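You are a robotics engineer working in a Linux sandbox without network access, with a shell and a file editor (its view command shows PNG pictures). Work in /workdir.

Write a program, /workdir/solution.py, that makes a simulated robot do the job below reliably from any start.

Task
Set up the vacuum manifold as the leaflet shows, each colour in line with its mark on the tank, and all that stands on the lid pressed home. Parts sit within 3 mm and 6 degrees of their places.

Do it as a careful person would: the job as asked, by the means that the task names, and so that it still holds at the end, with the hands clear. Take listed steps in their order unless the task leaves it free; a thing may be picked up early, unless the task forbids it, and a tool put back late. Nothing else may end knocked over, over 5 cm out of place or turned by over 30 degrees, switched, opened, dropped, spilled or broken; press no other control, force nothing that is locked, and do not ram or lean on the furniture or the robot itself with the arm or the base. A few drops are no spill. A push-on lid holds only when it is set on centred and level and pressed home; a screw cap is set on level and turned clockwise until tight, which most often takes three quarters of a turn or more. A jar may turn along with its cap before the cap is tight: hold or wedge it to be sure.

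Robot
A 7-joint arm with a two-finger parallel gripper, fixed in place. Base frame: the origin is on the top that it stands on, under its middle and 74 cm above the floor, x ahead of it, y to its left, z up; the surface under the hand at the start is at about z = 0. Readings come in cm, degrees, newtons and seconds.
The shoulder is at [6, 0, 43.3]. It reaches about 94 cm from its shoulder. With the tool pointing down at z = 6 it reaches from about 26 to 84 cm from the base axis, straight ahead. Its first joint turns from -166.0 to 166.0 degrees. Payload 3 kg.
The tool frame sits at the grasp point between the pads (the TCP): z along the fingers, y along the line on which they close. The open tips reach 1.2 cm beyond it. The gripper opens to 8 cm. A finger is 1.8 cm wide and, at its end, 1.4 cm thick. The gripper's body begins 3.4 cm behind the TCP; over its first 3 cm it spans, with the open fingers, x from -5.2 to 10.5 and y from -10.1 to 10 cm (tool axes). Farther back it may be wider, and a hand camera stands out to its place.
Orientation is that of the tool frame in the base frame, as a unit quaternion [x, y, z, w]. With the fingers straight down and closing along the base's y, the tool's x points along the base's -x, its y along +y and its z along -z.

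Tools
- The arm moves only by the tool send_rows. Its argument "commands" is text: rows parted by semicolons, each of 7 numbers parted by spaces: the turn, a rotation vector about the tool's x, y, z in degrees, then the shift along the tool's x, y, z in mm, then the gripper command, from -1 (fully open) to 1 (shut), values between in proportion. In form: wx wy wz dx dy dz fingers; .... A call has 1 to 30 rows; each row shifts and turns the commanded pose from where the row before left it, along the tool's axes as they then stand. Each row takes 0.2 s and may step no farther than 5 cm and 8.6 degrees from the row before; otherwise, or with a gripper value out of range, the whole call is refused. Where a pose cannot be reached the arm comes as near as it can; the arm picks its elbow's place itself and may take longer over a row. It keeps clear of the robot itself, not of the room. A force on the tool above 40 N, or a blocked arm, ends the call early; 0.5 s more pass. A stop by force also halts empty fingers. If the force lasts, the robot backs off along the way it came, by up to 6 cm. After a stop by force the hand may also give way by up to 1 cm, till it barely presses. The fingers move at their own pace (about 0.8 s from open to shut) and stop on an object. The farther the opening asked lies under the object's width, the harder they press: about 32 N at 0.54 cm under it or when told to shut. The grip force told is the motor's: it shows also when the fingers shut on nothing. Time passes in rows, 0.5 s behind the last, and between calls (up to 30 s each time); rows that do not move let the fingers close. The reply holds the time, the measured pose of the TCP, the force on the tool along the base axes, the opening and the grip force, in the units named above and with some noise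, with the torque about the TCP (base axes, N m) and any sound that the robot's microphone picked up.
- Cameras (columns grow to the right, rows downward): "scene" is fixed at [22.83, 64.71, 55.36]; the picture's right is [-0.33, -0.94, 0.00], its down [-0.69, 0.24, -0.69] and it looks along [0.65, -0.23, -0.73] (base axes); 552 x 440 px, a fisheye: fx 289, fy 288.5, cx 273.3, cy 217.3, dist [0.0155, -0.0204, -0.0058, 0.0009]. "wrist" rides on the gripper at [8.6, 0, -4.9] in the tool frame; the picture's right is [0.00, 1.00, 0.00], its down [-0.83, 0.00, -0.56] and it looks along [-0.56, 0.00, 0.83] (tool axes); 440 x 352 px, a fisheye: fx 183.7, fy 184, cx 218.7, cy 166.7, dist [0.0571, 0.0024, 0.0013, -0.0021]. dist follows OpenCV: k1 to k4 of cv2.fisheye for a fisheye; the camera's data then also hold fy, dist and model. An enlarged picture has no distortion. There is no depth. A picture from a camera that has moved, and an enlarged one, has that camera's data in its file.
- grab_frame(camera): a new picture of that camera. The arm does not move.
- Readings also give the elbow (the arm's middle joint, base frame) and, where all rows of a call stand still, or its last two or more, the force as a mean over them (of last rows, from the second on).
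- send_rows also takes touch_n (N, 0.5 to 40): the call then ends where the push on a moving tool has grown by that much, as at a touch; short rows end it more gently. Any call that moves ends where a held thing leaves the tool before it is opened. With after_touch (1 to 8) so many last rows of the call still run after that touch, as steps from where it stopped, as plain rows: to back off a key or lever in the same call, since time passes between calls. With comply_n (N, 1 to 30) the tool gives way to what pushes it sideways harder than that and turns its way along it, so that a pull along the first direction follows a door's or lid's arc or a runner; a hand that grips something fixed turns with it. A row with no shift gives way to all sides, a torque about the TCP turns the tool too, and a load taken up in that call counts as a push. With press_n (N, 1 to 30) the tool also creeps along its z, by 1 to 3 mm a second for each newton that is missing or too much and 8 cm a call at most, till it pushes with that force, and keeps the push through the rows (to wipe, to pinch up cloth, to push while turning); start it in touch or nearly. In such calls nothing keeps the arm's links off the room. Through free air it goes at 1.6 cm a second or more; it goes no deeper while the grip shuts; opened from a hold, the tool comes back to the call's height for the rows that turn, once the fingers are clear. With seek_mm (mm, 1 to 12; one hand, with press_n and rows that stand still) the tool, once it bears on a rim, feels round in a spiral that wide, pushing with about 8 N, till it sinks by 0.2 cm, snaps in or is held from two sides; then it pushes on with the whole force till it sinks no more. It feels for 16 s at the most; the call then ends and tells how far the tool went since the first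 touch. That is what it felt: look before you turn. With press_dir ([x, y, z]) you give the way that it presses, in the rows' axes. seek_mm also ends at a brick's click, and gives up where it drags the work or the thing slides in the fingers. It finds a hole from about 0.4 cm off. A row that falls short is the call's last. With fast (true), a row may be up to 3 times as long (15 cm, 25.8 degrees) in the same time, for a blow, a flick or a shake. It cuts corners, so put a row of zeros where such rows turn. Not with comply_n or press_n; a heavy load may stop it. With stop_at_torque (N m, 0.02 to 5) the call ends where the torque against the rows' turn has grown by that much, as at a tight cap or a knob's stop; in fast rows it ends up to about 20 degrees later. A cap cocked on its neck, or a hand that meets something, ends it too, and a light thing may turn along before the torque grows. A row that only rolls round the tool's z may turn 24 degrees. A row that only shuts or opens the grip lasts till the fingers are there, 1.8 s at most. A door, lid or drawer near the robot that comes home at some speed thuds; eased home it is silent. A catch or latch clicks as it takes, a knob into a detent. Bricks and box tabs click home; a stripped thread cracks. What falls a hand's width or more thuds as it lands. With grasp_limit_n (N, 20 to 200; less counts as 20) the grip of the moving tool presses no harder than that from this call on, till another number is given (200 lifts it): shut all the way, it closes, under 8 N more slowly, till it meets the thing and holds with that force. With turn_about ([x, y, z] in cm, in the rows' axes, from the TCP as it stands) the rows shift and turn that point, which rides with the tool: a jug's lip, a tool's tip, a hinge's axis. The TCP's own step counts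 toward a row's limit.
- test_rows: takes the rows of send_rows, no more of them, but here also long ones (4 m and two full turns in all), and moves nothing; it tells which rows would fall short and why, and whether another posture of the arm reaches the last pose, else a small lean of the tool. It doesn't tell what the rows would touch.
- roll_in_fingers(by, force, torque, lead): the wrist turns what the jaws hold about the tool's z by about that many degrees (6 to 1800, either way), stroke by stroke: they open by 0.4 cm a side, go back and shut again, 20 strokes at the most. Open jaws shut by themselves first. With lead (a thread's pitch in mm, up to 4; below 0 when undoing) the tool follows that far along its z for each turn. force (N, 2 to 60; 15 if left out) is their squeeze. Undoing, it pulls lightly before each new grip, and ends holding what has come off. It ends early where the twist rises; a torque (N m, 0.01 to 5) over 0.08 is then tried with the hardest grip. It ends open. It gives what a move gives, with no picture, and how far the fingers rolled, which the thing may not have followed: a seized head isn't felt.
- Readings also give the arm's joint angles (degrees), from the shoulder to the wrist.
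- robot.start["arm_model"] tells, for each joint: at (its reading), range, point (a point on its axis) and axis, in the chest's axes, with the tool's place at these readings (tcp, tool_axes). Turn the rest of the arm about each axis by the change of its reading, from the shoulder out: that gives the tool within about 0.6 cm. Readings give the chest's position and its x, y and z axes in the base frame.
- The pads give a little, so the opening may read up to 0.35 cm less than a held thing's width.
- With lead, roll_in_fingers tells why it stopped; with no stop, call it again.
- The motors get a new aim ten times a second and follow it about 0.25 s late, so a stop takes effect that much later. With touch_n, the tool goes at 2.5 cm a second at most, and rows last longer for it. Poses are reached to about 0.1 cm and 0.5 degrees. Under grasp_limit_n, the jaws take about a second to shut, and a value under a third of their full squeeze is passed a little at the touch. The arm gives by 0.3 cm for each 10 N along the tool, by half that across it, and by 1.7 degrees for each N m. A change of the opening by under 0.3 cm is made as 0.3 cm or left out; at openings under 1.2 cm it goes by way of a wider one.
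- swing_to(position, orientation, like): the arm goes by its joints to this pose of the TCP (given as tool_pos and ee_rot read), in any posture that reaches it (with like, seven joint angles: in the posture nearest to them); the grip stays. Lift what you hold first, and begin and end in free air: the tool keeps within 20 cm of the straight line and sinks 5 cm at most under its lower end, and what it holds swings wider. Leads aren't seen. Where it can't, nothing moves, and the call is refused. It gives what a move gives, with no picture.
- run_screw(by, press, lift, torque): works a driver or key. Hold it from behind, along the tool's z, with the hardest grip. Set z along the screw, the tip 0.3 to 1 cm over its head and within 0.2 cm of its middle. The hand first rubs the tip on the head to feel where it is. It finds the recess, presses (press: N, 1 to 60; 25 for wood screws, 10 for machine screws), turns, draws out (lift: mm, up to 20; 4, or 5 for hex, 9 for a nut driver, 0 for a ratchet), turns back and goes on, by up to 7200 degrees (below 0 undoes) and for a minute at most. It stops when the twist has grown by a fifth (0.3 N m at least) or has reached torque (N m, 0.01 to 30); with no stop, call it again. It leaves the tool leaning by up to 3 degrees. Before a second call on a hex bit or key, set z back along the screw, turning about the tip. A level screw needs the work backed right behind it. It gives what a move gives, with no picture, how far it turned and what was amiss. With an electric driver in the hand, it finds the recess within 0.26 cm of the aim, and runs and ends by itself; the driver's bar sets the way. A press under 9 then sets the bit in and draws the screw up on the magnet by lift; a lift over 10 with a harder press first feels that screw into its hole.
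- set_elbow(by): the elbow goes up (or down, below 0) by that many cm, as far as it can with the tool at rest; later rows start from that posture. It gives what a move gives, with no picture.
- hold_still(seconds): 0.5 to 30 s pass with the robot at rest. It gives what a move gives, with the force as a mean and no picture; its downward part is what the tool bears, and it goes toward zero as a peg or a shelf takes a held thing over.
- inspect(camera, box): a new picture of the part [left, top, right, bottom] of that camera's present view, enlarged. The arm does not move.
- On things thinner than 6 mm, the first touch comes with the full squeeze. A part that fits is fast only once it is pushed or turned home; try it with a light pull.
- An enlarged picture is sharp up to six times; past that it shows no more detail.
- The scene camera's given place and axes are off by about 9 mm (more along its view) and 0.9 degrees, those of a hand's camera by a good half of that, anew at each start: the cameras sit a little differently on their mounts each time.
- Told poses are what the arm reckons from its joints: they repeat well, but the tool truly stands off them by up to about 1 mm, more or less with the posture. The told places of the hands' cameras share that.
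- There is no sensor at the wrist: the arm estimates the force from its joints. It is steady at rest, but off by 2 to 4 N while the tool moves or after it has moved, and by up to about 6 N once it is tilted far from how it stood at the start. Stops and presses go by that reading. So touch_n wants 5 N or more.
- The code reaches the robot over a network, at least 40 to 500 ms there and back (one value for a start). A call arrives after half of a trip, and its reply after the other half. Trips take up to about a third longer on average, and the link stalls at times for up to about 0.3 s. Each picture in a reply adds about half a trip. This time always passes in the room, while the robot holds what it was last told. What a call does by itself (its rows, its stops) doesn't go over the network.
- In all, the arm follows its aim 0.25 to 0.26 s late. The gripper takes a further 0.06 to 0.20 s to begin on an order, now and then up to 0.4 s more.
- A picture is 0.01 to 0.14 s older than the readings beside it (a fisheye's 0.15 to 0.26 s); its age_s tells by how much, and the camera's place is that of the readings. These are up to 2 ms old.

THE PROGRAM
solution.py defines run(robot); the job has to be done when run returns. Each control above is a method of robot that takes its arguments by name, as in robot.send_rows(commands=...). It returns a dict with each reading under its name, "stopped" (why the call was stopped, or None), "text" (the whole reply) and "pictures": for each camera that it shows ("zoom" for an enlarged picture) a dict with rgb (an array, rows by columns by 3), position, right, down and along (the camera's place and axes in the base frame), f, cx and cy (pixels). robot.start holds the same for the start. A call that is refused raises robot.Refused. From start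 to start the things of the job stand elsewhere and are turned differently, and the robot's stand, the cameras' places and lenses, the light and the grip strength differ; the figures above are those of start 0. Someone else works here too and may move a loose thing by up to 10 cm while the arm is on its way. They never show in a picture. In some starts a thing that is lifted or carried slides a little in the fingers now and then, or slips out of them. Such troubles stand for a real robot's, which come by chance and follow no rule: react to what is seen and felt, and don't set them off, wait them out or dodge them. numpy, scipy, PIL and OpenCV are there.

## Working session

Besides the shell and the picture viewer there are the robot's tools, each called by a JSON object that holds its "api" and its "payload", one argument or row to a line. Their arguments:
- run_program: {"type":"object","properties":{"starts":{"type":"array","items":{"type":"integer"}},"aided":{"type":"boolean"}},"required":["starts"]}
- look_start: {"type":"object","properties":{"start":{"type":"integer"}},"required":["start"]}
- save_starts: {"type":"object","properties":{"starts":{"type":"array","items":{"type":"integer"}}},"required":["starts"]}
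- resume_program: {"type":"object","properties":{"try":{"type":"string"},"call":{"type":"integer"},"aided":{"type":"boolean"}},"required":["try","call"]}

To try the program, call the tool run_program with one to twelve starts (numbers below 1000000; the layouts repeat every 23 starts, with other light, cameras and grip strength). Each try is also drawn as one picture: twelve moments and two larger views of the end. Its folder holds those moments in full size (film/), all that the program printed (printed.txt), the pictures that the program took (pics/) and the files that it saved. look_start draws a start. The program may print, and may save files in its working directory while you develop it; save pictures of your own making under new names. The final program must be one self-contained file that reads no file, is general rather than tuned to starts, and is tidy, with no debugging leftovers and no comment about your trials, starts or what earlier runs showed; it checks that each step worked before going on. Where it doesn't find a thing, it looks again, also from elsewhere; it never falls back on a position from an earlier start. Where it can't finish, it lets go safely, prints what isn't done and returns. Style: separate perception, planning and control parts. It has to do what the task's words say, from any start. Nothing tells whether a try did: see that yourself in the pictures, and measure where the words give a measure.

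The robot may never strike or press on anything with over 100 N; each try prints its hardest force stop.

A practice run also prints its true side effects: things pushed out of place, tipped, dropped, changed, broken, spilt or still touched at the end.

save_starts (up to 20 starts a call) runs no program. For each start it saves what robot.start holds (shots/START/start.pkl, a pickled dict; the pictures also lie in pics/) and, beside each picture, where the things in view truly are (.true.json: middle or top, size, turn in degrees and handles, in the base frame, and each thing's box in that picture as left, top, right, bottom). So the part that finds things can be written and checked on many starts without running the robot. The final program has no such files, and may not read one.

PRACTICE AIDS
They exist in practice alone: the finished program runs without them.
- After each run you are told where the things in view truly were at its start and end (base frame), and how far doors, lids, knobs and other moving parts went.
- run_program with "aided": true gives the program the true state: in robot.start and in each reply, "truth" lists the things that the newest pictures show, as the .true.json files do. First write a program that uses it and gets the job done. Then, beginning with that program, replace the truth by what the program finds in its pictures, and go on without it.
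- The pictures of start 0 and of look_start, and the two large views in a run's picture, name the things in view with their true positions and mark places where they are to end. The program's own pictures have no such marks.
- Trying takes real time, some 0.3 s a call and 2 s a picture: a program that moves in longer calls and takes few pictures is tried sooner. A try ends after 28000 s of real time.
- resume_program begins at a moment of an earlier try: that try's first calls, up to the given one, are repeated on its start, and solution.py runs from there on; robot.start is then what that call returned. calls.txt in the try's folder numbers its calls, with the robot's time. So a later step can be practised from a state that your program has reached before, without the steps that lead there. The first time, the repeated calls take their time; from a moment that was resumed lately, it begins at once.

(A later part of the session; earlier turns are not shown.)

```bash
cd /workdir; cat src/c_percept.py
```

```text
# ======================================================================================
# Perception
# ======================================================================================

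class Picture:
    """One picture of the hand camera, with the camera's told pose and its lens.

    The riders are the blocks of the hand, and of what it held, when it was taken.
    """

    def __init__(self, data, riders=()):
        self.data, self.riders = data, list(riders)
        self.image = cv2.GaussianBlur(data["rgb"].astype(np.float32), (0, 0), 0.8)
        self.told = shift(*data["position"])
        axes = np.array([data["right"], data["down"], data["along"]]).T
        self.told[:3, :3] = Rotation.from_matrix(axes).as_matrix()

    def project(self, points):
        """The pixels of points given in the camera's frame."""
        lens = self.data
        if "dist" in lens:
            radius = np.hypot(points[:, 0], points[:, 1]) + 1e-9
            angle = np.minimum(np.arctan2(radius, points[:, 2]), 1.5)
            scale = angle * np.polyval([*lens["dist"][::-1], 1], angle ** 2) / radius
        else:
            scale = 1 / np.maximum(points[:, 2], 1e-3)
        focal = [lens["f"], lens.get("fy", lens["f"])]
        return points[:, :2] * scale[:, None] * focal + [lens["cx"], lens["cy"]]

    def shows(self, pixels, border=4):
        rows, columns = self.image.shape[:2]
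        inside = ((pixels > border) & (pixels < [columns - border - 1, rows - border - 1])).all(1)
        if "dist" in self.data:
            off_centre = np.linalg.norm(pixels - [self.data["cx"], self.data["cy"]], axis=1)
            inside &= off_centre < 1.15 * self.data["f"]
        return inside

    def sample(self, pixels):
        """The colours at an array of pixels that has two leading axes."""
        return cv2.remap(self.image, pixels.astype(np.float32), None, cv2.INTER_LINEAR,
                         borderMode=cv2.BORDER_REPLICATE)


def unhidden(points, eye, blocks):
    free = np.ones(len(points), bool)
    for block in blocks:
        if not block.clear:
            free &= ~block.hides(points, eye)
    return free


# strength: the contrast of each edge, in units of the least that counts as an edge.
Edges = namedtuple("Edges", "points pixels normals strength")


def edge_directions(project, points, tangents, outward):
    """The directions along edges and out across them, as a projection shows them."""
    along, out = (project(points + 0.02 * way) - project(points) for way in (tangents, outward))
    along /= np.linalg.norm(along, axis=1, keepdims=True) + 1e-12
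    normals = along[:, ::-1] * [1, -1]
    return along, normals * np.sign((normals * out).sum(1, keepdims=True))


def find_edges(picture, outline, blocks, in_camera, reach):
    """Looks for each visible sample's edge within so many pixels of where it should be."""
    eye = invert(in_camera)[:3, 3]
    samples = outline.seen_from(eye)
    pixels = picture.project(apply(in_camera, samples.points))
    visible = picture.shows(pixels) & unhidden(samples.points, eye, blocks)
    if not visible.any():
        return Edges(np.zeros((0, 3)), np.zeros((0, 2)), np.zeros((0, 2)), np.zeros(0))
    points, tangents, outward, tones = (column[visible] for column in samples)
    pixels = pixels[visible]
    along, normals = edge_directions(lambda moved: picture.project(apply(in_camera, moved)),
                                     points, tangents, outward)
    offsets = np.arange(-reach - 1.5, reach + 1.6, 0.5)
    across = pixels[:, None] + offsets[:, None] * normals[:, None]
    colours = sum(picture.sample(across + k * along[:, None]) for k in (-1.5, 0, 1.5)) / 3
    change = colours[:, :-2] - colours[:, 2:]
    fall = np.where(tones.any(1, keepdims=True), (change * tones[:, None]).sum(2),
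                    0.6 * np.linalg.norm(change, axis=2))
    before, middle, after = fall[:, :-2], fall[:, 1:-1], fall[:, 2:]
    peaks = np.where((middle >= before) & (middle > after), middle, 0)
    best = (peaks * np.exp(-0.5 * (offsets[2:-2] / reach) ** 2)).argmax(1)
    pick = np.arange(len(points)), best
    curve = np.minimum(before[pick] - 2 * middle[pick] + after[pick], -1e-6)
    offset = offsets[2:-2][best] + np.clip(0.25 * (before[pick] - after[pick]) / curve, -.25, .25)
    floor = 1.0 + 0.012 * colours.mean((1, 2))
    return Edges(points, pixels + offset[:, None] * normals, normals, peaks[pick] / floor)


Sight = namedtuple("Sight", "picture outline blocks in_camera")
Fit = namedtuple("Fit", "values support count")


def fit_edges(sights, spread, reaches):
    """Finds the values for which the outlines lie on the pictures' edges.

    Each sight's in_camera(values) is its thing's pose in the camera's frame; spread says
    how far from zero each value may be. The support is the share of the visible edges that
    agree, counted apart for the thing's x and y, whichever is the less.
    """
    spread = np.r_[spread, 0.5]
    values = np.zeros(len(spread))

    def misses(values, edges):
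        return np.concatenate([
            ((sight.picture.project(apply(sight.in_camera(values), seen.points)) - seen.pixels)
             * seen.normals).sum(1) for sight, seen in zip(sights, edges)]) + values[-1]

    for reach in reaches:
        edges = [find_edges(*sight[:3], sight.in_camera(values), reach) for sight in sights]
        found = np.concatenate([seen.strength > 1 for seen in edges])
        if found.sum() < 8:
            return Fit(values[:-1], 0.0, 0)
        miss = misses(values, edges)
        slopes = np.array([misses(values + 1e-3 * unit, edges) - miss
                           for unit in np.eye(len(values))]).T / 1e-3
        step = np.zeros(len(values))
        for scale in np.geomspace(reach, max(0.5, reach / 6), 10):
            weights = found / (1 + ((miss + slopes @ step) / scale) ** 2) / (2 * scale) ** 2
            normal = slopes.T @ (weights[:, None] * slopes) + np.diag(spread ** -2.0)
            step = -np.linalg.solve(normal, slopes.T @ (weights * miss) + values / spread ** 2)
        values = values + step
    tolerance = np.concatenate([np.full(len(seen.points), 0.9 + sight.picture.data["f"] / 700)
                                for sight, seen in zip(sights, edges)])
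    agree = found & (np.abs(miss + slopes @ step) < tolerance)
    pull = slopes[:, :2] ** 2 * np.concatenate([
        (apply(sight.in_camera(values), seen.points) ** 2).sum(1, keepdims=True)
        / sight.picture.data["f"] ** 2 for sight, seen in zip(sights, edges)])
    support = (pull[agree].sum(0) / (pull.sum(0) + 0.04 * pull.sum() + 1e-9)).min()
    return Fit(values[:-1], support, int(agree.sum()))


def edge_maps(picture, camera, grid, tones):
    """For each tone and each of 16 directions, how plainly it falls off on a level grid."""
    in_camera = apply(invert(camera), grid.reshape(-1, 3))
    pixels = picture.project(in_camera)
    shown = (picture.shows(pixels) & (in_camera[:, 2] > 0)).reshape(grid.shape[:2])
    plane = picture.sample(pixels.reshape(*grid.shape[:2], 2))
    floor = 0.2 * cv2.blur(plane.mean(2), (3, 3)) + 6
    cross, maps = cv2.getStructuringElement(cv2.MORPH_CROSS, (3, 3)), {}
    for tone in tones:
        channel = plane @ np.float32(tone if any(tone) else TONES["light"])
        dx, dy = (cv2.Sobel(channel, -1, *order, scale=-0.25) for order in ((1, 0), (0, 1)))
        gain = shown / (np.hypot(dx, dy) + floor)
        falls = [(dx * np.cos(way) + dy * np.sin(way)) * gain for way in np.arange(16) * np.pi / 8]
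        maps[tone] = [cv2.dilate(np.float32(fall if any(tone) else abs(fall)), cross)
                      for fall in falls]
    return maps


def search_plane(picture, camera, outline, centre, level, radius, count):
    """The likeliest upright poses of an outline round a centre, best first.

    The picture is laid flat at the level over the centre at which most of the edges lie.
    """
    def flat(points):
        rays = apply(shift(yaw=yaw), points) - eye
        return eye[:2] + rays[:, :2] * (level - eye[2]) / rays[:, 2:]

    eye, large = camera[:3, 3] - centre, np.abs(outline.rows[:, 0]).max() > 8
    cell, margin, turn = (0.4, 33, 3) if large else (0.16, 40, 8)
    size = 2 * int(radius / cell) + 1
    line = (np.arange(size + 2 * margin) - size // 2 - margin) * cell
    grid = np.stack(np.meshgrid(line, line, [level]), -1)[:, :, 0] + centre
    maps = edge_maps(picture, camera, grid, set(map(tuple, outline.rows[:, 3])))
    best, best_yaw = np.full((size, size), -1, "f"), np.zeros((size, size))
    for yaw in range(0, 360, turn):
        samples = outline.seen_from(apply(shift(yaw=-yaw), eye))
        cells = np.rint(flat(samples.points) / cell).astype(int) + margin
        x, y = edge_directions(flat, *samples[:3])[1].T
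        score = np.zeros((size, size), "f")
        for (x, y), way, tone in zip(cells, np.rint(np.arctan2(y, x) * 8 / np.pi), samples.tones):
            score += maps[tuple(tone)][int(way)][y:y + size, x:x + size]
        best_yaw[score > best] = yaw
        np.maximum(best, score, out=best)
    poses = []
    for _ in range(count):
        row, column = np.unravel_index(best.argmax(), best.shape)
        poses.append(shift(*grid[row + margin, column + margin, :2], centre[2],
                           best_yaw[row, column]))
        cv2.circle(best, (int(column), int(row)), 6, -1, -1)
    return poses


def colour_shares(picture, camera, points):
    """For each of the kit's colours, the share of the points that show it."""
    pixels = picture.project(apply(invert(camera), points))
    hue, saturation, value = cv2.cvtColor(picture.sample(pixels[None]), cv2.COLOR_RGB2HSV)[0].T
    vivid = picture.shows(pixels) & (saturation > 0.5) & (value > 20)
    return {colour: np.mean(vivid & (np.abs(wrapped(hue - middle)) < width))
            for (colour, middle), width in zip(HUES.items(), (20, 16, 45, 35))}


class Eye:
    """The hand camera: takes pictures and fits the models to them."""

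    def __init__(self, robot, arm, bench):
        self.robot, self.arm, self.bench = robot, arm, bench
        self.lens = Picture(robot.start["pictures"]["wrist"])
        self.in_hand = invert(arm.pose) @ self.lens.told
        self.mount = np.eye(4)

    def camera(self, picture):
        return picture.told @ self.mount

    def hand_blocks(self):
        return [block.placed(self.arm.pose)
                for block in HAND_BODY[:1] + finger_blocks(self.arm.opening)]

    def _picture(self, reply, name):
        self.arm.listen(reply)
        load = [block for thing in self.bench.held() for block in thing.blocks()]
        return Picture(reply["pictures"][name], self.hand_blocks() + load)

    def _aim_at(self, hand, points):
        """The pixels of points with the hand at a pose, and the nearest that can be enlarged."""
        pixels = self.lens.project(apply(invert(hand @ self.in_hand @ self.mount), points))
        centre = np.array([self.lens.data["cx"], self.lens.data["cy"]])
        return pixels, np.clip(pixels, centre - [180, 152], centre + [180, 105])

    def would_show(self, hand, points):
        """The share of the points that a picture would show past the hand and its load."""
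        pixels, inside = self._aim_at(hand, points)
        blocks = self.hand_blocks() + [block for held in self.bench.held() for block in held.blocks()]
        blocks = [block.placed(hand @ invert(self.arm.pose)) for block in blocks]
        return np.mean((pixels == inside).all(1)
                       & unhidden(points, (hand @ self.in_hand)[:3, 3], blocks))

    def wide(self):
        return self._picture(self.robot.grab_frame(camera="wrist"), "wrist")

    def zoom(self, points):
        """An enlarged picture that takes in the points, as far as the lens allows."""
        pixels = self._aim_at(self.arm.pose, points)[1]
        box = [int(side) for side in (*(pixels.min(0) - 8), *(pixels.max(0) + 9))]
        return self._picture(self.robot.inspect(camera="wrist", box=box), "zoom")

    def zoom_at(self, point, radius):
        return self.zoom(Block(shift(*point), [radius, radius, 1.0]).corners())

    def fit(self, pictures, outline, pose, blocks, spread, reach, pivot=None):
        """The pose near the given one that suits the pictures, and how well it does.

        The spread is given along and about the axes of the pivot, the reach in cm.
        """
        def sight(picture):
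            to_camera = invert(self.camera(picture)) @ pivot
            hiding = [block.placed(invert(pose)) for block in blocks + picture.riders]
            return Sight(picture, outline, hiding, lambda values: to_camera @ nudge(values) @ rest)

        pivot = pose if pivot is None else pivot
        rest = invert(pivot) @ pose
        distance = np.linalg.norm((self.camera(pictures[-1]) - pivot)[:3, 3])
        first = max(3.0, reach * pictures[-1].data["f"] / distance)
        reaches = [first, *np.geomspace(first, 2.5, 2 + int(np.log2(first / 2.5) * 1.5)), 2.5]
        fit = fit_edges([sight(picture) for picture in pictures], spread, reaches)
        return pivot @ nudge(fit.values) @ rest, fit

    def sweep(self, picture, outline, poses, blocks, reach):
        """Of many poses, the one at which the most edges show within a reach, given in cm."""
        def score(pose):
            hiding = [block.placed(invert(pose)) for block in blocks]
            edges = find_edges(picture, outline, hiding, invert(camera) @ pose, pixels)
            return (edges.strength / (edges.strength + 10)).sum() / (len(edges.points) + 8)

        camera = self.camera(picture)
        distance = np.linalg.norm(camera[:3, 3] - apply(poses[0], outline.rows[:, 0].mean(0)))
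        pixels = max(1.5, round(reach * picture.data["f"] / distance))
        return max(poses, key=score)

    def search(self, picture, outline, level, blocks, centre, radius, count):
        """Poses of a thing that stands anywhere round a centre, at its height, best first."""
        poses = search_plane(picture, self.camera(picture), outline, centre, level, radius, count)
        return sorted((self.fit([picture], outline, pose, blocks, [2, 2, 0.3, 0.02, 0.02, 5], 0.6)
                       for pose in poses), key=lambda result: -result[1].support)

    def calibrate(self, pictures, tank):
        """Works out how the camera sits on its mount from pictures of the tank's rim."""
        def sight(picture):
            blocks = self.bench.blocks([tank]) + picture.riders
            return Sight(picture, tank.outline, [block.placed(invert(pose)) for block in blocks],
                         lambda values: invert(picture.told @ mount @ nudge(values[3:9]))
                         @ pose @ shift(values[0], values[1], 0, values[2]))

        pose, mount = at_height(tank.pose, 0), self.mount
        fit = fit_edges([sight(picture) for picture in pictures],
                        [1, 1, 2, .6, .6, .6, .8, .8, .8], [16, 16, 12, 8, 6, 4, 3, 2.5, 2.5])
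        if fit.support < 0.7:
            return False
        self.mount = mount @ nudge(fit.values[3:9])
        tank.put(pose @ shift(fit.values[0], fit.values[1], 0, fit.values[2]))
        return True
```

```bash
cd /workdir; cat src/d_plan.py src/e_control.py
```

```text
# ======================================================================================
# Planning
# ======================================================================================

HIGHWAY, SWING_HEIGHT = 27.0, 36.0
EASY_RADII = (40.0, 64.0)
CARRIER_REACH = 80.5
OPENING_TO_TAKE, OPENING_TO_LEAVE = 1.2, 0.55


def joints_for(hand):
    """The joint angles for a pose with the elbow straight above the reach, or None."""
    twists = np.radians(np.arange(JOINT_RANGES[6, 0], JOINT_RANGES[6, 1], 1.0))
    fingers = hand[:3, 2]
    offsets = np.outer(np.sin(twists), hand[:3, 1]) - np.outer(np.cos(twists), hand[:3, 0])
    x, y, z = (hand[:3, 3] - HAND_LENGTH * fingers - WRIST_OFFSET * offsets
               - [*SHOULDER, SHOULDER_HEIGHT]).T
    upper, lower = np.hypot(ARM_LENGTHS, ELBOW_OFFSET)
    kinks = np.arctan2(ELBOW_OFFSET, ARM_LENGTHS)
    bend = np.arccos(np.clip((x * x + y * y + z * z - upper ** 2 - lower ** 2)
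                             / (2 * upper * lower), -1, 1))
    azimuth, elbow = np.arctan2(y, x), bend + kinks.sum()
    shoulder = (np.arctan2(np.hypot(x, y), z) - kinks[0]
                - np.arctan2(lower * np.sin(bend), upper + lower * np.cos(bend)))
    pitch = shoulder + elbow
    forearm = np.c_[np.sin(pitch) * np.cos(azimuth), np.sin(pitch) * np.sin(azimuth), np.cos(pitch)]
    across, hinge = np.c_[-np.sin(azimuth), np.cos(azimuth), 0 * x], np.cross(offsets, fingers)
    roll = np.arctan2((np.cross(across, hinge) * forearm).sum(1), (across * hinge).sum(1))
    wrist = np.arctan2((forearm * offsets).sum(1), forearm @ fingers)
    joints = np.degrees(np.c_[azimuth, shoulder, 0 * x, elbow, roll, wrist, twists])
    square = np.diff(np.sign((forearm * hinge).sum(1)), append=np.nan)
    joints = joints[(np.abs(square) > 0)
                    & ((joints > JOINT_RANGES[:, 0]) & (joints < JOINT_RANGES[:, 1])).all(1)]
    return joints[np.abs(joints[:, 4]).argmin()] if len(joints) else None


def reachable(hand):
    return joints_for(hand) is not None


def hand_skin(opening, load=()):
    """Points on the surface of the hand and of its load's blocks, in the tool frame."""
    return np.concatenate([block.skin(1.0) for block in HAND_BODY]
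                          + [block.skin(0.4) for block in finger_blocks(opening)]
                          + [block.skin(0.7) for block in load])


def clearance(points, obstacles):
    """The least distance of the points from the obstacles and the table, up to 2 cm."""
    points = np.asfortranarray(points)
    low, high = points.min(0), points.max(0)
    least = min(2.0, low[2])
    for block in obstacles:
        centre = block.pose[:3, 3]
        if np.linalg.norm(centre - np.clip(centre, low, high)) < np.linalg.norm(block.half) + least:
            least = min(least, block.distance(points).min())
    return least


def route(start, goal):
    """Poses from a high pose to where the arm has room to turn, and from there to the goal."""
    stops = [to_polar(pose) for pose in (start, start, goal, goal)]
    if np.abs(stops[0] - stops[3])[[1, 3, 4]].max() < 15:
        stops[1:3] = [stops[0]] * 2
    else:
        for stop in stops[1:3]:
            stop[0] = np.clip(stop[0], *EASY_RADII)
    legs = []
    for first, second in itertools.pairwise(stops):
        count = int(np.ceil(np.linalg.norm((second - first) / [4, 3.5, 4, 8, 8]) - 0.01))
        legs.append([from_polar(*stop) for stop in np.linspace(first, second, count + 1)[1:]])
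    return legs[0], (legs[1] + legs[2])[:-1] + [goal]


def straightened(poses):
    """The poses without those that lie on the straight way between their neighbours."""
    kept = poses[:1]
    for pose, after in itertools.pairwise(poses[1:]):
        part, whole = step_between(kept[-1], pose), step_between(kept[-1], after)
        share = np.clip(part @ whole / (whole @ whole + 1e-12), 0, 1)
        if np.linalg.norm(part - share * whole) > 0.01:
            kept.append(pose)
    return kept + poses[-1:]


def overhang(points):
    """How far the points reach in under the plate of the robot's stand."""
    x, y, z = apply(invert(STAND_PLATE.pose), points).T
    depth = np.minimum(STAND_PLATE.half[0] - np.abs(x), STAND_PLATE.half[1] - np.abs(y)) + 0.7
    return depth[z < 0].max(initial=0.0)


def way_up(hand, skin, obstacles, first_rise):
    """Poses up to the highway, sidestepping what hangs over the hand or what it holds."""
    start = raised(hand, first_rise)
    if not reachable(start):
        return None
    frontier = [(0, 0, (0, 0, 0, 0), [start], clearance(apply(start, skin), obstacles))]
    seen = set()
    moves = [(0, 0, 1, 0), (1, 0, 0, 0), (0, 1, 0, 0), (0, -1, 0, 0), (0, 0, 0, 1),
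             (0, 0, 0, -1), (-1, 0, 0, 0)]
    radius, azimuth, z, twist, lean = to_polar(start)
    rest = invert(from_polar(radius, azimuth, z, twist, lean)) @ start
    while frontier and len(seen) < 400:
        _, sidesteps, cell, poses, room = heapq.heappop(frontier)
        if cell in seen:
            continue
        seen.add(cell)
        if any(cell):
            outward, sideways, up, turn = cell
            pose = from_polar(radius + 1.5 * outward, azimuth + 86 * sideways / radius,
                              min(z + 2 * up, HIGHWAY), twist + 8 * turn, lean) @ rest
            needed, room = min(0.7, room - 0.05), clearance(apply(pose, skin), obstacles)
            if room < max(needed, 0.1) or not reachable(pose):
                continue
            poses = poses + [pose]
        if poses[-1][2, 3] > HIGHWAY - 0.01:
            return poses
        to_go = 2 * overhang(apply(poses[-1], skin)) + 1e-6 * len(seen)
        for move in moves:
            after, cost = tuple(np.add(cell, move)), sidesteps + 1 - move[2]
            heapq.heappush(frontier, (cost + to_go - 1.5 * after[2], cost, after, poses, room))
    return None


def awkwardness(hand, heading, skin, obstacles):
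    """The cost of a hand pose: askew, twisted or cramped. It is infinite where it can't be."""
    joints = joints_for(hand)
    room = 0 if joints is None else clearance(apply(hand, skin), obstacles)
    if room < 0.1:
        return np.inf
    folded = max(0.0, joints[3] - 162) + max(0.0, -10 - joints[5])
    return (0.05 * abs(wrapped(2 * heading)) + 0.02 * abs(joints[6]) + 0.05 * abs(joints[4])
            + folded + 60 * max(0.0, 0.7 - room))


def is_slanted(hand):
    """Whether the fingers are nearer to level than to pointing down."""
    return bool(tilt_of(hand) < 135)


def grips(thing):
    """The leans at which a thing can be held, each with its headings and the TCP's place."""
    kind = thing.kind
    if not thing.toppled:
        headings = range(0, 360, 180 if kind is CARRIER else 15)
        return [(lean, headings, [0, 0, kind.grip + abs(lean) * kind.lean_rise])
                for lean in range(-40, 29, 4)]
    options = []
    for lean, back in itertools.product(range(-100, 101, 5), (0.4, kind.height / 3)):
        sin, cos = np.abs(shift(yaw=lean)[1, :2])
        over_axis = FINGER_TIP * sin + 0.9 * cos + 0.2 - kind.width / 2
        if abs(lean) > 45 and kind.height - back > 2.0 + (kind is TAP):
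            options.append((lean, [180 * (lean < 0)], [-over_axis, 0, kind.height - back]))
    return options


# hand: the tool's pose in the thing's frame; way_in: from the highway down to the grasp;
# way_out: from the grasp up to the highway.
Grasp = namedtuple("Grasp", "hand way_in way_out")


class Planner:
    """Chooses grasps, and ways to and from them, that the arm reaches and that are free."""

    def __init__(self, bench):
        self.bench = bench

    def way_out(self, hand, opening):
        """Poses from wherever the hand is up to the highway, with what it holds."""
        load = [block for thing in self.bench.held() for block in thing.blocks(thing.seat)]
        return (way_up(hand, hand_skin(opening, load), self.bench.blocks(), 1.0)
                or [at_height(hand, HIGHWAY)])

    def placing(self, thing, in_thing, target, keyed):
        """What it costs to bring a thing held so to the target, and the target's best turn."""
        skin = hand_skin(thing.kind.width + OPENING_TO_LEAVE, [WRIST] * is_slanted(in_thing))
        obstacles = [*self.bench.blocks(self.bench.family(thing)),
                     BEHIND_TANK.placed(self.bench.tank.pose)]
        options = []
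        for heading in ([heading_of(in_thing)] if keyed else range(0, 360, 15)):
            turned = target @ shift(yaw=heading - heading_of(in_thing))
            hand = turned @ in_thing
            if reachable(at_height(hand, HIGHWAY)):
                options.append((awkwardness(hand, heading, skin, obstacles), turned))
        return min(options, key=lambda option: option[0], default=(np.inf, None))

    @staticmethod
    def keyings(kind):
        """A thing that can be turned on its seat may, if need be, be set down askew."""
        return (True, False) if kind in POINTERS else (kind.keyed,)

    def place(self, thing, target):
        """The target, turned so that the hand can bring the thing that it holds to it."""
        for keyed in self.keyings(thing.kind):
            cost, turned = self.placing(thing, invert(thing.seat), target, keyed)
            if cost < np.inf:
                return turned
        raise Stuck(f"the {thing.name} cannot be brought to its place")

    def holds(self, thing, target, keyed):
        """The tool's poses in the thing's frame that suit its place and the target, best first."""
        kind, skin = thing.kind, hand_skin(thing.kind.width + OPENING_TO_TAKE)
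        others = self.bench.blocks(self.bench.family(thing))
        options = []
        for lean, headings, point in grips(thing):
            to_place = None
            for heading in headings:
                in_thing = hand_pose(point, heading, lean)
                cost = abs(lean) + awkwardness(thing.pose @ in_thing, heading, skin, others)
                if cost < np.inf and (keyed or to_place is None):
                    to_place = self.placing(thing, in_thing, target, keyed)[0]
                if cost < np.inf and to_place < np.inf:
                    options.append((cost + to_place, in_thing))
        return [in_thing for _, in_thing in sorted(options, key=lambda option: option[0])]

    def grasp(self, thing, target):
        """The most upright grasp that takes the thing from its place and to the target."""
        kind, others = thing.kind, self.bench.blocks(self.bench.family(thing))
        for keyed in self.keyings(kind):
            for in_thing in self.holds(thing, target, keyed)[:40]:
                hand = thing.pose @ in_thing
                way_in = way_up(hand, hand_skin(kind.width + OPENING_TO_TAKE),
                                others + thing.blocks(), kind.height - kind.grip + 2)
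                way_out = way_in and way_up(
                    hand, hand_skin(kind.width, thing.blocks(invert(in_thing))), others,
                    thing.depth() + 0.8)
                if way_out:
                    return Grasp(in_thing, way_in[::-1] + [hand], way_out)
        raise Stuck(f"there is no free way to the {thing.name}")

    def haul(self, carrier):
        """Poses to grip a far carrier by its near end, and to leave it within easy reach."""
        others, skin = self.bench.blocks([carrier]), hand_skin(8.0)
        body = np.concatenate([block.skin(1.0) for block in carrier.own_blocks])
        outward = shift(yaw=to_polar(carrier.pose)[1])
        moves = sorted(itertools.product(range(-2, -15, -1), range(-9, 10, 3), [0]),
                       key=np.linalg.norm)
        grips = [hand_pose([x, 0, CARRIER_TOP], heading, lean) for lean, x, heading
                 in itertools.product((0, -14, 14, -28, 28), (-9, 9, -6, 6), (0, 180))]
        for move in moves:
            moved = shift(*apply(outward, move)) @ carrier.pose
            if to_polar(moved)[0] > CARRIER_REACH or clearance(
                    apply(raised(moved, 2), body), others) < 1.0:
                continue
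            for hands in ([carrier.pose @ grip, moved @ grip] for grip in grips):
                if all(awkwardness(hand, 0, skin, others) < 15
                       and reachable(at_height(hand, HIGHWAY)) for hand in hands):
                    return hands
        raise Stuck("the carrier is out of reach")

    def upright(self, thing, height, opening, turn=0.0):
        """The hand on a seated thing's axis, in its frame, with room to turn by an angle."""
        def cost(heading):
            return sum(awkwardness(thing.pose @ hand_pose([0, 0, height], end), end + askew,
                                   skin, others) for end in (heading, heading + turn))

        skin, askew = hand_skin(opening), yaw_of(thing.seat)
        others = self.bench.blocks(self.bench.family(thing))
        heading = min(np.arange(0, 360, 15) - turn / 2 - askew, key=cost)
        if cost(heading) == np.inf:
            raise Stuck(f"the hand has no room over the {thing.name}")
        return hand_pose([0, 0, height], heading)


def overhead(point, heading, back=0.0):
    """A pose on the highway, turned to about that heading, its camera so far behind a point."""
    radius, azimuth = to_polar(shift(*point))[:2]
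    to_middle = shift(yaw=azimuth)[:2, 0] * np.sign(np.mean(EASY_RADII) - radius)
    for turn, by in sorted(itertools.product(range(-180, 180, 20), (0, 3, 6, 9, 12)),
                           key=lambda option: abs(option[0]) + 8 * option[1]):
        pose = hand_pose([*point[:2] + by * to_middle, HIGHWAY], heading + turn)
        if reachable(pose @ shift(x=back - CAMERA_OFFSET)):
            return pose @ shift(x=back - CAMERA_OFFSET)
    raise Trouble("the camera cannot be brought over the place")


# ======================================================================================
# Control
# ======================================================================================

class Arm:
    """Moves the tool and the fingers, and keeps their latest readings."""

    def __init__(self, robot):
        self.robot = robot
        self.fingers = -1.0
        self.gripped = None
        self.snaps = self.knocks = 0
        self._note(robot.start)
        self.aim = self.pose

    def _note(self, reply):
        self.pose = shift(*reply["tool_pos"])
        self.pose[:3, :3] = Rotation.from_quat(reply["ee_rot"]).as_matrix()
        self.opening, self.joints = reply["opening"], reply["joint angles"]
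        self.listen(reply)

    def listen(self, reply):
        """Counts the push fits that snap home, less those that pop out again."""
        for line in reply["text"].splitlines():
            if line.startswith("heard"):
                self.snaps += line.count("snap") - line.count("pop")

    def _send(self, steps, **options):
        """Runs steps of the tool; tells why they were stopped, if they were."""
        stopped = None
        for first in range(0, len(steps), 30):
            rows = [[*step[3:], *(10 * step[:3]), self.fingers] for step in steps[first:first + 30]]
            reply = self.robot.send_rows(
                commands=";".join(" ".join(f"{x:.4f}" for x in row) for row in rows), **options)
            self._note(reply)
            stopped = reply["stopped"]
            if stopped:
                break
        if stopped or not steps[-1].any():
            self.aim = self.pose
        self._check_grip()
        return stopped

    def _check_grip(self):
        if self.gripped and self.opening < self.gripped - 0.45:
            self.gripped = None
            raise Dropped("it slipped out of the fingers")

    def _knocked(self, why):
        """The arm has met something unforeseen; it is not sent against it time and again."""
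        self.knocks += 1
        raise (Trouble if self.knocks < 3 else Stuck)(f"the arm was {why.partition(';')[0]}")

    def follow(self, poses, stride=4.5, touch=None, rest=0, ease_in=False):
        """Goes through the poses, then rests for some rows. False if it touched on the way."""
        chain = [self.aim]
        for last, pose in itertools.pairwise(straightened([self.aim, *poses])):
            whole = step_between(last, pose)
            count = int(np.ceil(max(np.linalg.norm(whole[:3]) / stride,
                                    np.linalg.norm(whole[3:]) / 8.3, 1e-3)))
            shares = np.arange(1, count + 1) / count
            if ease_in and len(chain) == 1:
                shares = np.r_[0.15 / count, 0.45 / count, shares]
            chain += [last @ nudge(whole * share) for share in shares]
        steps, last = [step_between(*pair) for pair in itertools.pairwise(chain)], chain[-1]
        self.aim = last
        stopped = self._send(steps + [np.zeros(6)] * rest, **({"touch_n": touch} if touch else {}))
        if stopped and not touch:
            self._knocked(stopped)
        if not stopped and np.linalg.norm((last - self.pose)[:3, 3]) > 0.7:
            self.aim = self.pose
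            raise Trouble("the arm fell short of its aim")
        return not stopped

    def travel(self, way, goals):
        """Goes up the way, high over the bench to the first goal, and on through the others."""
        to_room, onward = route(way[-1] if way else self.aim, goals[0])
        if way or to_room:
            self.follow(way + to_room)
        if not all(map(reachable, onward)) and (is_slanted(self.aim) or is_slanted(goals[0])):
            self.follow([at_height(self.aim, SWING_HEIGHT)])
            if self.swing(at_height(goals[0], SWING_HEIGHT)):
                onward = goals[:1]
        elif abs(self.joints[2]) > 15:
            self.swing(self.aim)
        self.follow([*onward, *goals[1:]], rest=4)

    def swing(self, pose):
        """Goes to a pose by the joints, the elbow straight above the reach; False if it can't."""
        joints = joints_for(pose)
        if joints is None:
            return False
        try:
            reply = self.robot.swing_to(
                position=pose[:3, 3].tolist(), like=joints.tolist(),
                orientation=Rotation.from_matrix(pose[:3, :3]).as_quat().tolist())
        except self.robot.Refused:
            return False
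        self._note(reply)
        self.aim = self.pose
        self._check_grip()
        if reply["stopped"]:
            self._knocked(reply["stopped"])
        return True

    def set_fingers(self, opening):
        """Has the fingers go to an opening during the next move."""
        self.gripped = None
        self.fingers = float(np.clip(1 - opening / 4, -1, 1))

    def open_to(self, opening):
        self.set_fingers(opening)
        self._send([np.zeros(6)])

    def grip(self, width):
        """Shuts the fingers; True if they hold something of that width."""
        self.open_to(0)
        if -0.4 < self.opening - width < 0.25:
            self.gripped = self.opening
        return self.gripped is not None

    def press(self, force, rows=8, **options):
        """Pushes straight down; the aim slants inward because the arm yields outward."""
        way = shift(yaw=to_polar(self.aim)[1])[:3, :3] @ [-0.22, 0, -1]
        self._send([np.zeros(6)] * rows, press_n=force,
                   press_dir=(way @ self.aim[:3, :3]).tolist(), **options)

    def press_home(self, snaps):
        """Presses ever harder till so many snaps have been counted, then eases off."""
        for force in (20, 26, 30):
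            self.press(force, 6)
            if self.snaps >= snaps:
                break
        self.press(2, 5)


class Pilot:
    """Takes the hand from place to place by way of the highway."""

    def __init__(self, arm, planner):
        self.arm, self.planner = arm, planner

    def go_to(self, *goals):
        """Goes up from wherever the hand is, over to a high pose, and on through others."""
        low = self.arm.aim[2, 3] < HIGHWAY - 1
        self.arm.travel(self.planner.way_out(self.arm.aim, self.arm.opening) if low else [], goals)
```

```bash
cd /workdir; sed -n 1,290p src/f_job.py
```

```text
# ======================================================================================
# Looking round: where to put the camera, and what its pictures say of the bench
# ======================================================================================

class Lookout:
    """Finds the things on the bench and keeps their places up to date."""

    def __init__(self, pilot, eye, bench):
        self.pilot, self.arm, self.eye, self.bench = pilot, pilot.arm, eye, bench

    def overviews(self, near):
        """Brings the camera high over a place, then elsewhere, but never far from the tank."""
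        radius, azimuth = to_polar(near)[:2]
        middle = azimuth if self.bench.tank.pose is None else to_polar(self.bench.tank.pose)[1]
        first = np.clip(radius, 46, 66), np.clip(azimuth - middle, -22, 22)
        for reach, turn in (first, (52, 22), (52, -22), (42, 0), (66, 0)):
            self.pilot.go_to(from_polar(reach, middle + turn, 40, 0, -20))
            yield

    def candidates(self, thing, near, base=0.0):
        """Places where a flat thing seems to stand, each with an enlarged picture of it."""
        family = self.bench.family(thing.root())
        for _ in self.overviews(near):
            picture, hiding = self.eye.wide(), self.bench.blocks(family)
            for pose, fit in self.eye.search(picture, thing.outline, thing.level, hiding,
                                             np.r_[picture.told[:2, 3], base], 50, 6):
                taken = [other.pose for other in self.bench.things
                         if other.holder is None and other.pose is not None and other not in family]
                if fit.support < 0.3 or any(np.linalg.norm((pose - other)[:2, 3]) < 7
                                            for other in taken):
                    continue
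                closer = self.eye.zoom(thing.corners(pose))
                pose, fit = self.eye.fit([closer], thing.outline, pose, hiding + thing.blocks(pose),
                                         [2, 2, 0.3, 0.02, 0.02, 5], 0.6)
                if fit.support > 0.55:
                    yield pose, closer
        raise Stuck(f"the {thing.name} is nowhere to be seen")

    def survey(self):
        bench = self.bench
        self.arm.follow([at_height(self.arm.aim, 40)])
        for pose, _ in self.candidates(bench.tank, self.arm.aim):
            bench.tank.put(at_height(pose, 0))
            if self.study_tank():
                break
        for thing in (bench.lid, bench.carrier):
            thing.put(at_height(next(self.candidates(thing, bench.tank.pose))[0], 0))
        plans = dict(TRAY_PLANS)
        for pose, closer in self.candidates(make_tray(), bench.tank.pose):
            self.read_tray(at_height(pose, 0), closer, plans)
            if not plans:
                break

    def study_tank(self):
        """Calibrates the camera on the tank's rim and reads which way round its marks run."""
        tank, pictures = self.bench.tank, []
        azimuth = to_polar(tank.pose)[1]
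        lengthwise = azimuth + wrapped(2 * (yaw_of(tank.pose) - azimuth)) / 2
        for turn, back in ((0, 0), (-70, 5), (70, 5)):
            hand = hand_pose([*tank.pose[:2, 3], HIGHWAY], lengthwise + turn) @ shift(x=back)
            if reachable(hand):
                self.pilot.go_to(hand)
                pictures.append(self.eye.zoom(tank.corners()))
        if not self.eye.calibrate(pictures, tank):
            return False
        patch = np.array([[x, -4.0, MARK_HEIGHT + z] for x in (-0.6, 0, 0.6) for z in (-0.2, 0.2)])
        for pose, picture in itertools.product((tank.pose, tank.pose @ shift(yaw=180)), pictures):
            camera = self.eye.camera(picture)
            if (invert(pose) @ camera)[1, 3] < -8 and all(
                    colour_shares(picture, camera, apply(pose @ shift(x), patch))[colour] > 0.4
                    for colour, x in STATIONS.items()):
                tank.put(pose)
                return True
        return False

    def read_colours(self, picture, kind, poses):
        """The colours of four parts that stand at the poses, and how plainly they show."""
        camera, shares = self.eye.camera(picture), []
        for pose in poses:
            x, y, _ = apply(invert(pose), camera[:3, 3])
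            x, y = np.array([x, y]) * kind.width / 2 / np.hypot(x, y)
            band = [[x, y, z] for z in np.linspace(*COLOURED_BANDS[kind], 8)]
            shares.append(colour_shares(picture, camera, apply(pose, band)))
        totals = sorted((sum(share[colour] for share, colour in zip(shares, order)), order)
                        for order in itertools.permutations(HUES))
        return totals[-1][1], totals[-1][0] - totals[-2][0]

    def read_tray(self, pose, picture, plans):
        """Tells by its parts which tray this is and which way round, and notes them."""
        for name, turned in itertools.product(plans, (pose, pose @ shift(yaw=180))):
            tray, parts, plainness = make_tray(), [], []
            tray.name = name
            tray.put(turned)
            for kind, seats in plans[name].items():
                colours = [None] * len(seats)
                if kind in COLOURED_BANDS:
                    colours, plain = self.read_colours(picture, kind, [turned @ s for s in seats])
                    plainness.append(plain)
                for seat, colour in zip(seats, colours):
                    parts.append(make_part(kind, colour))
                    parts[-1].holder, parts[-1].seat = tray, seat
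            if min(plainness) < 0.5:
                continue
            self.bench.things += [tray, *parts]
            turned, fit = self.eye.fit([picture], self.bench.outline(tray), turned,
                                       self.bench.blocks(), [0.3, 0.3, 0.08, 0.01, 0.01, 1], 0.2)
            if fit.support > 0.55:
                tray.put(turned)
                del plans[name]
                return
            del self.bench.things[-1 - len(parts):]

    def look_from_sides(self, points, heading):
        """Two slanting pictures of some points, from the right and the left of a heading."""
        pictures = []
        for side in (-90, 90):
            self.pilot.go_to(overhead(points.mean(0), heading + side, 10))
            pictures.append(self.eye.zoom(points))
        return pictures

    def find(self, thing, seats):
        """Finds a lost thing again: first in such of the seats as are near, then anywhere."""
        last = thing.holder, thing.seat
        for holder, seat in seats:
            if holder is None or np.linalg.norm((holder.pose @ seat - thing.pose)[:2, 3]) > 12:
                continue
            region = Block(holder.pose @ seat @ shift(z=3), [6 if thing.small else 12, 6, 3])
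            pictures = self.look_from_sides(region.corners(), yaw_of(self.bench.tank.pose))
            if thing.small:
                self.locate(holder.landmark(), pictures, 0.8)
            thing.holder, thing.seat, thing.toppled = holder, seat, False
            if self.stands_right(thing, pictures):
                return
            thing.holder, thing.seat = last
        if thing.small:
            self.find_fallen(thing)
        else:
            self.find_moved(thing)

    def find_moved(self, thing):
        """Searches the table for something large, along with all that it bears."""
        bench, root = self.bench, thing.root()
        root.put(at_height(shift(*root.pose[:3, 3], yaw_of(root.pose)), 0))
        mark = bench.lid if bench.lid.holder is root else root
        before = mark.pose
        pose, _ = next(self.candidates(mark, before, before[2, 3]))
        if mark.kind is None and abs(wrapped(yaw_of(pose) - yaw_of(before))) > 90:
            pose = pose @ shift(yaw=180)
        mark.seen_at(at_height(pose, before[2, 3]))

    def find_fallen(self, part):
        """Searches the table and the trays round the place where a small part was lost."""
        near, others = part.pose, self.bench.blocks([part])
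        for _ in self.overviews(near):
            guesses = []
            for offset in ((0, 0), *itertools.product((-13, 13), repeat=2)):
                centre = near[:2, 3] + offset
                picture = self.eye.zoom_at([*centre, 0], 11)
                for posture, base in itertools.product(postures(part), (0, TRAY_TOP)):
                    guesses += [(fit.support * fit.count, posture, pose) for pose, fit
                                in self.eye.search(picture, posture.outline, posture.level,
                                                   others, np.r_[centre, base], 11, 3)]
            tried = []
            for score, posture, pose in sorted(guesses, key=lambda guess: -guess[0]):
                place = pose[:3, 3]
                if score < 18 or any(np.linalg.norm(place - old) < 1 for old in tried):
                    continue
                tried.append(place)
                if len(tried) <= 4 and self.confirm(part, posture, pose, others):
                    return
        raise Stuck(f"the {part.name} has fallen and is nowhere to be seen")

    def confirm(self, part, posture, pose, others):
        """Looks from two sides at where a part seems to have fallen, and notes it if it has."""
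        pictures = self.look_from_sides(part.corners(pose @ posture.part_pose), yaw_of(pose))
        pose, fit = self.eye.fit(pictures, posture.outline, pose, others, [1, 1, 1, 0.01, 6, 8], 0.7)
        middle = apply(pose @ posture.part_pose, [[0, 0, part.kind.height / 2]])
        found = fit.support > 0.45 and fit.count > 40 and clearance(middle, others) > 0.3
        if found:
            part.put(pose @ posture.part_pose)
            part.toppled = tilt_of(part.pose) > 45
        return found

    def locate(self, thing, pictures, reach):
        """Notes where a large thing stands now; tells how far from where it was thought to be."""
        root = thing.root()
        root.put(at_height(root.pose, 0))
        spread = [1, 1, 0.08 if len(pictures) == 1 else 0.02, 0.01, 0.01, 3]
        pose, fit = self.eye.fit(pictures, self.bench.outline(thing), thing.pose,
                                 self.bench.blocks(), spread, reach)
        if fit.support < 0.42 or fit.count < 30:
            if len(pictures) == 1:
                raise Lost(thing)
            return self.locate(thing, pictures[1:], 2 * reach)
        moved = np.abs(thing.corners(pose) - thing.corners()).max()
        thing.seen_at(pose)
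        return moved

    def locate_held(self, thing, loosely=False):
        """Notes how far a thing has slid down between the fingers.

        A large thing shows enough edges to tell its tilt as well; a small one is let tilt
        only if it is to be fitted loosely.
        """
        turns = range(-30, 31) if thing.kind is LID else [0]
        poses = [raised(thing.pose, -by) @ shift(yaw=turn)
                 for by in np.arange(-0.14, 1.7, 0.07) for turn in turns]
        picture = self.eye.zoom(np.r_[thing.corners(), thing.corners(raised(thing.pose, -1.7))])
        pose = self.eye.sweep(picture, thing.outline.rims(), poses,
                              self.bench.blocks() + self.eye.hand_blocks(), 0.06)
        if np.abs(thing.corners(pose) - thing.corners()).max() > 0.25:
            thing.put(pose, self.arm)
            picture = self.eye.zoom(thing.corners())
        if loosely or not thing.small:
            pose, fit = self.eye.fit([picture], thing.outline, thing.pose, self.bench.blocks(),
                                     [0.05, 0.03, 0.2, 0.3, 1, 1], 0.35, self.arm.pose)
            if fit.support > 0.4:
                thing.put(pose, self.arm)

    def beside_tank(self, hand):
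        """Two poses, high and lower, from which the hand's load hides little of the tank."""
        def merit(option):
            (x, turn), views = option
            shown = [self.eye.would_show(view, rim) * reachable(view) for view in views]
            return min(shown) - 0.01 * abs(x) - 0.004 * abs(turn)

        tank = self.bench.tank
        rim, options = apply(tank.pose, tank.outline.rows[:, 0]), {}
        for x, turn in itertools.product((0, -8, 8), range(-75, 76, 15)):
            aside = tank.pose @ shift(x, -16, 0, turn) @ invert(tank.pose)
            options[x, turn] = [at_height(aside @ hand, z) for z in (HIGHWAY, 21)]
        return max(options.items(), key=merit)[1]

    def stands_right(self, thing, pictures):
        """Whether the pictures show a thing on its seat, all the way down and level."""
        rise, lean = (0.15, 1.2) if thing.kind is LID else (0.5, 5.0)
        pose, fit = self.eye.fit(pictures, thing.outline, thing.pose, self.bench.blocks(),
                                 [0.25, 0.25, 0.3, 1.5, 1.5, 2], 0.5)
        off = step_between(thing.pose, pose)
        return (fit.support > 0.42 and fit.count > 24 * len(pictures) and np.hypot(*off[:2]) < 0.6
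                and off[2] < rise and np.hypot(*off[3:5]) < lean)

    def is_seated(self, thing):
        """Looks at a thing that has just been set down, and from two sides if in doubt."""
        return self.stands_right(thing, [self.eye.zoom(thing.corners())]) or self.stands_right(
            thing, self.look_from_sides(thing.corners(), yaw_of(self.bench.tank.pose)))

    def read_turn(self, thing):
        """Notes from above which way the lever or the needle of a part on the lid points."""
        lid, pointer = self.bench.lid, POINTERS[thing.kind]
        self.pilot.go_to(overhead(thing.pose[:3, 3] - 2.5 * lid.pose[:3, 1],
                                  heading_of(self.arm.aim)))
        self.locate(lid, [self.eye.zoom_at(thing.pose[:3, 3], 6)], 0.7)
        picture = self.eye.zoom(thing.corners())
        around = Outline().join(self.bench.outline(lid), invert(thing.seat))
        pose, _ = self.eye.fit([picture], around, thing.pose, self.bench.blocks(),
                               [0.2, 0.2, 0.05, 0.01, 0.01, 0.01], 0.15)
        body = thing.blocks(pose)[:1]
        turned = [pose @ shift(yaw=turn) for turn in range(0, 360, 2)]
        pose = self.eye.sweep(picture, pointer, turned, body, 0.04)
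        pose, fit = self.eye.fit([picture], pointer, pose, body,
                                 [0.04, 0.04, 0.03, 0.01, 0.01, 3], 0.06)
        if fit.support < 0.4:
            raise Lost(thing)
        thing.seat = thing.seat @ shift(yaw=yaw_of(invert(thing.pose) @ pose))


# ======================================================================================
# The job
# ======================================================================================

ATTEMPTS = 8
Step = namedtuple("Step", "thing holder seat")


def leaflet_steps(bench):
    """What goes where, in the leaflet's order."""
    tank, carrier, lid = bench.tank, bench.carrier, bench.lid
    steps = [Step(carrier, tank, shift(z=TANK_FLOOR))]
    steps += [Step(*bench.parts(VIAL, colour), carrier, shift(x, 0, CARRIER_FLOOR))
              for colour, x in STATIONS.items()]
    steps.append(Step(lid, tank, shift(z=TANK_RIM - LID.entry)))
    steps.append(Step(*bench.parts(GAUGE), lid, shift(z=SOCKET_TOP - GAUGE.entry)))
    steps += [Step(stopper, lid, shift(x, 0, PORT_TOP - STOPPER.entry))
              for stopper, x in zip(bench.parts(STOPPER), END_PORTS)]
    steps += [Step(*bench.parts(TAP, colour), lid, shift(x, 0, PORT_TOP - TAP.entry))
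              for colour, x in STATIONS.items()]
    steps += [Step(*bench.parts(CARTRIDGE, colour), *bench.parts(TAP, colour),
                   shift(z=TAP.height - CARTRIDGE.entry)) for colour in STATIONS]
    return steps
```

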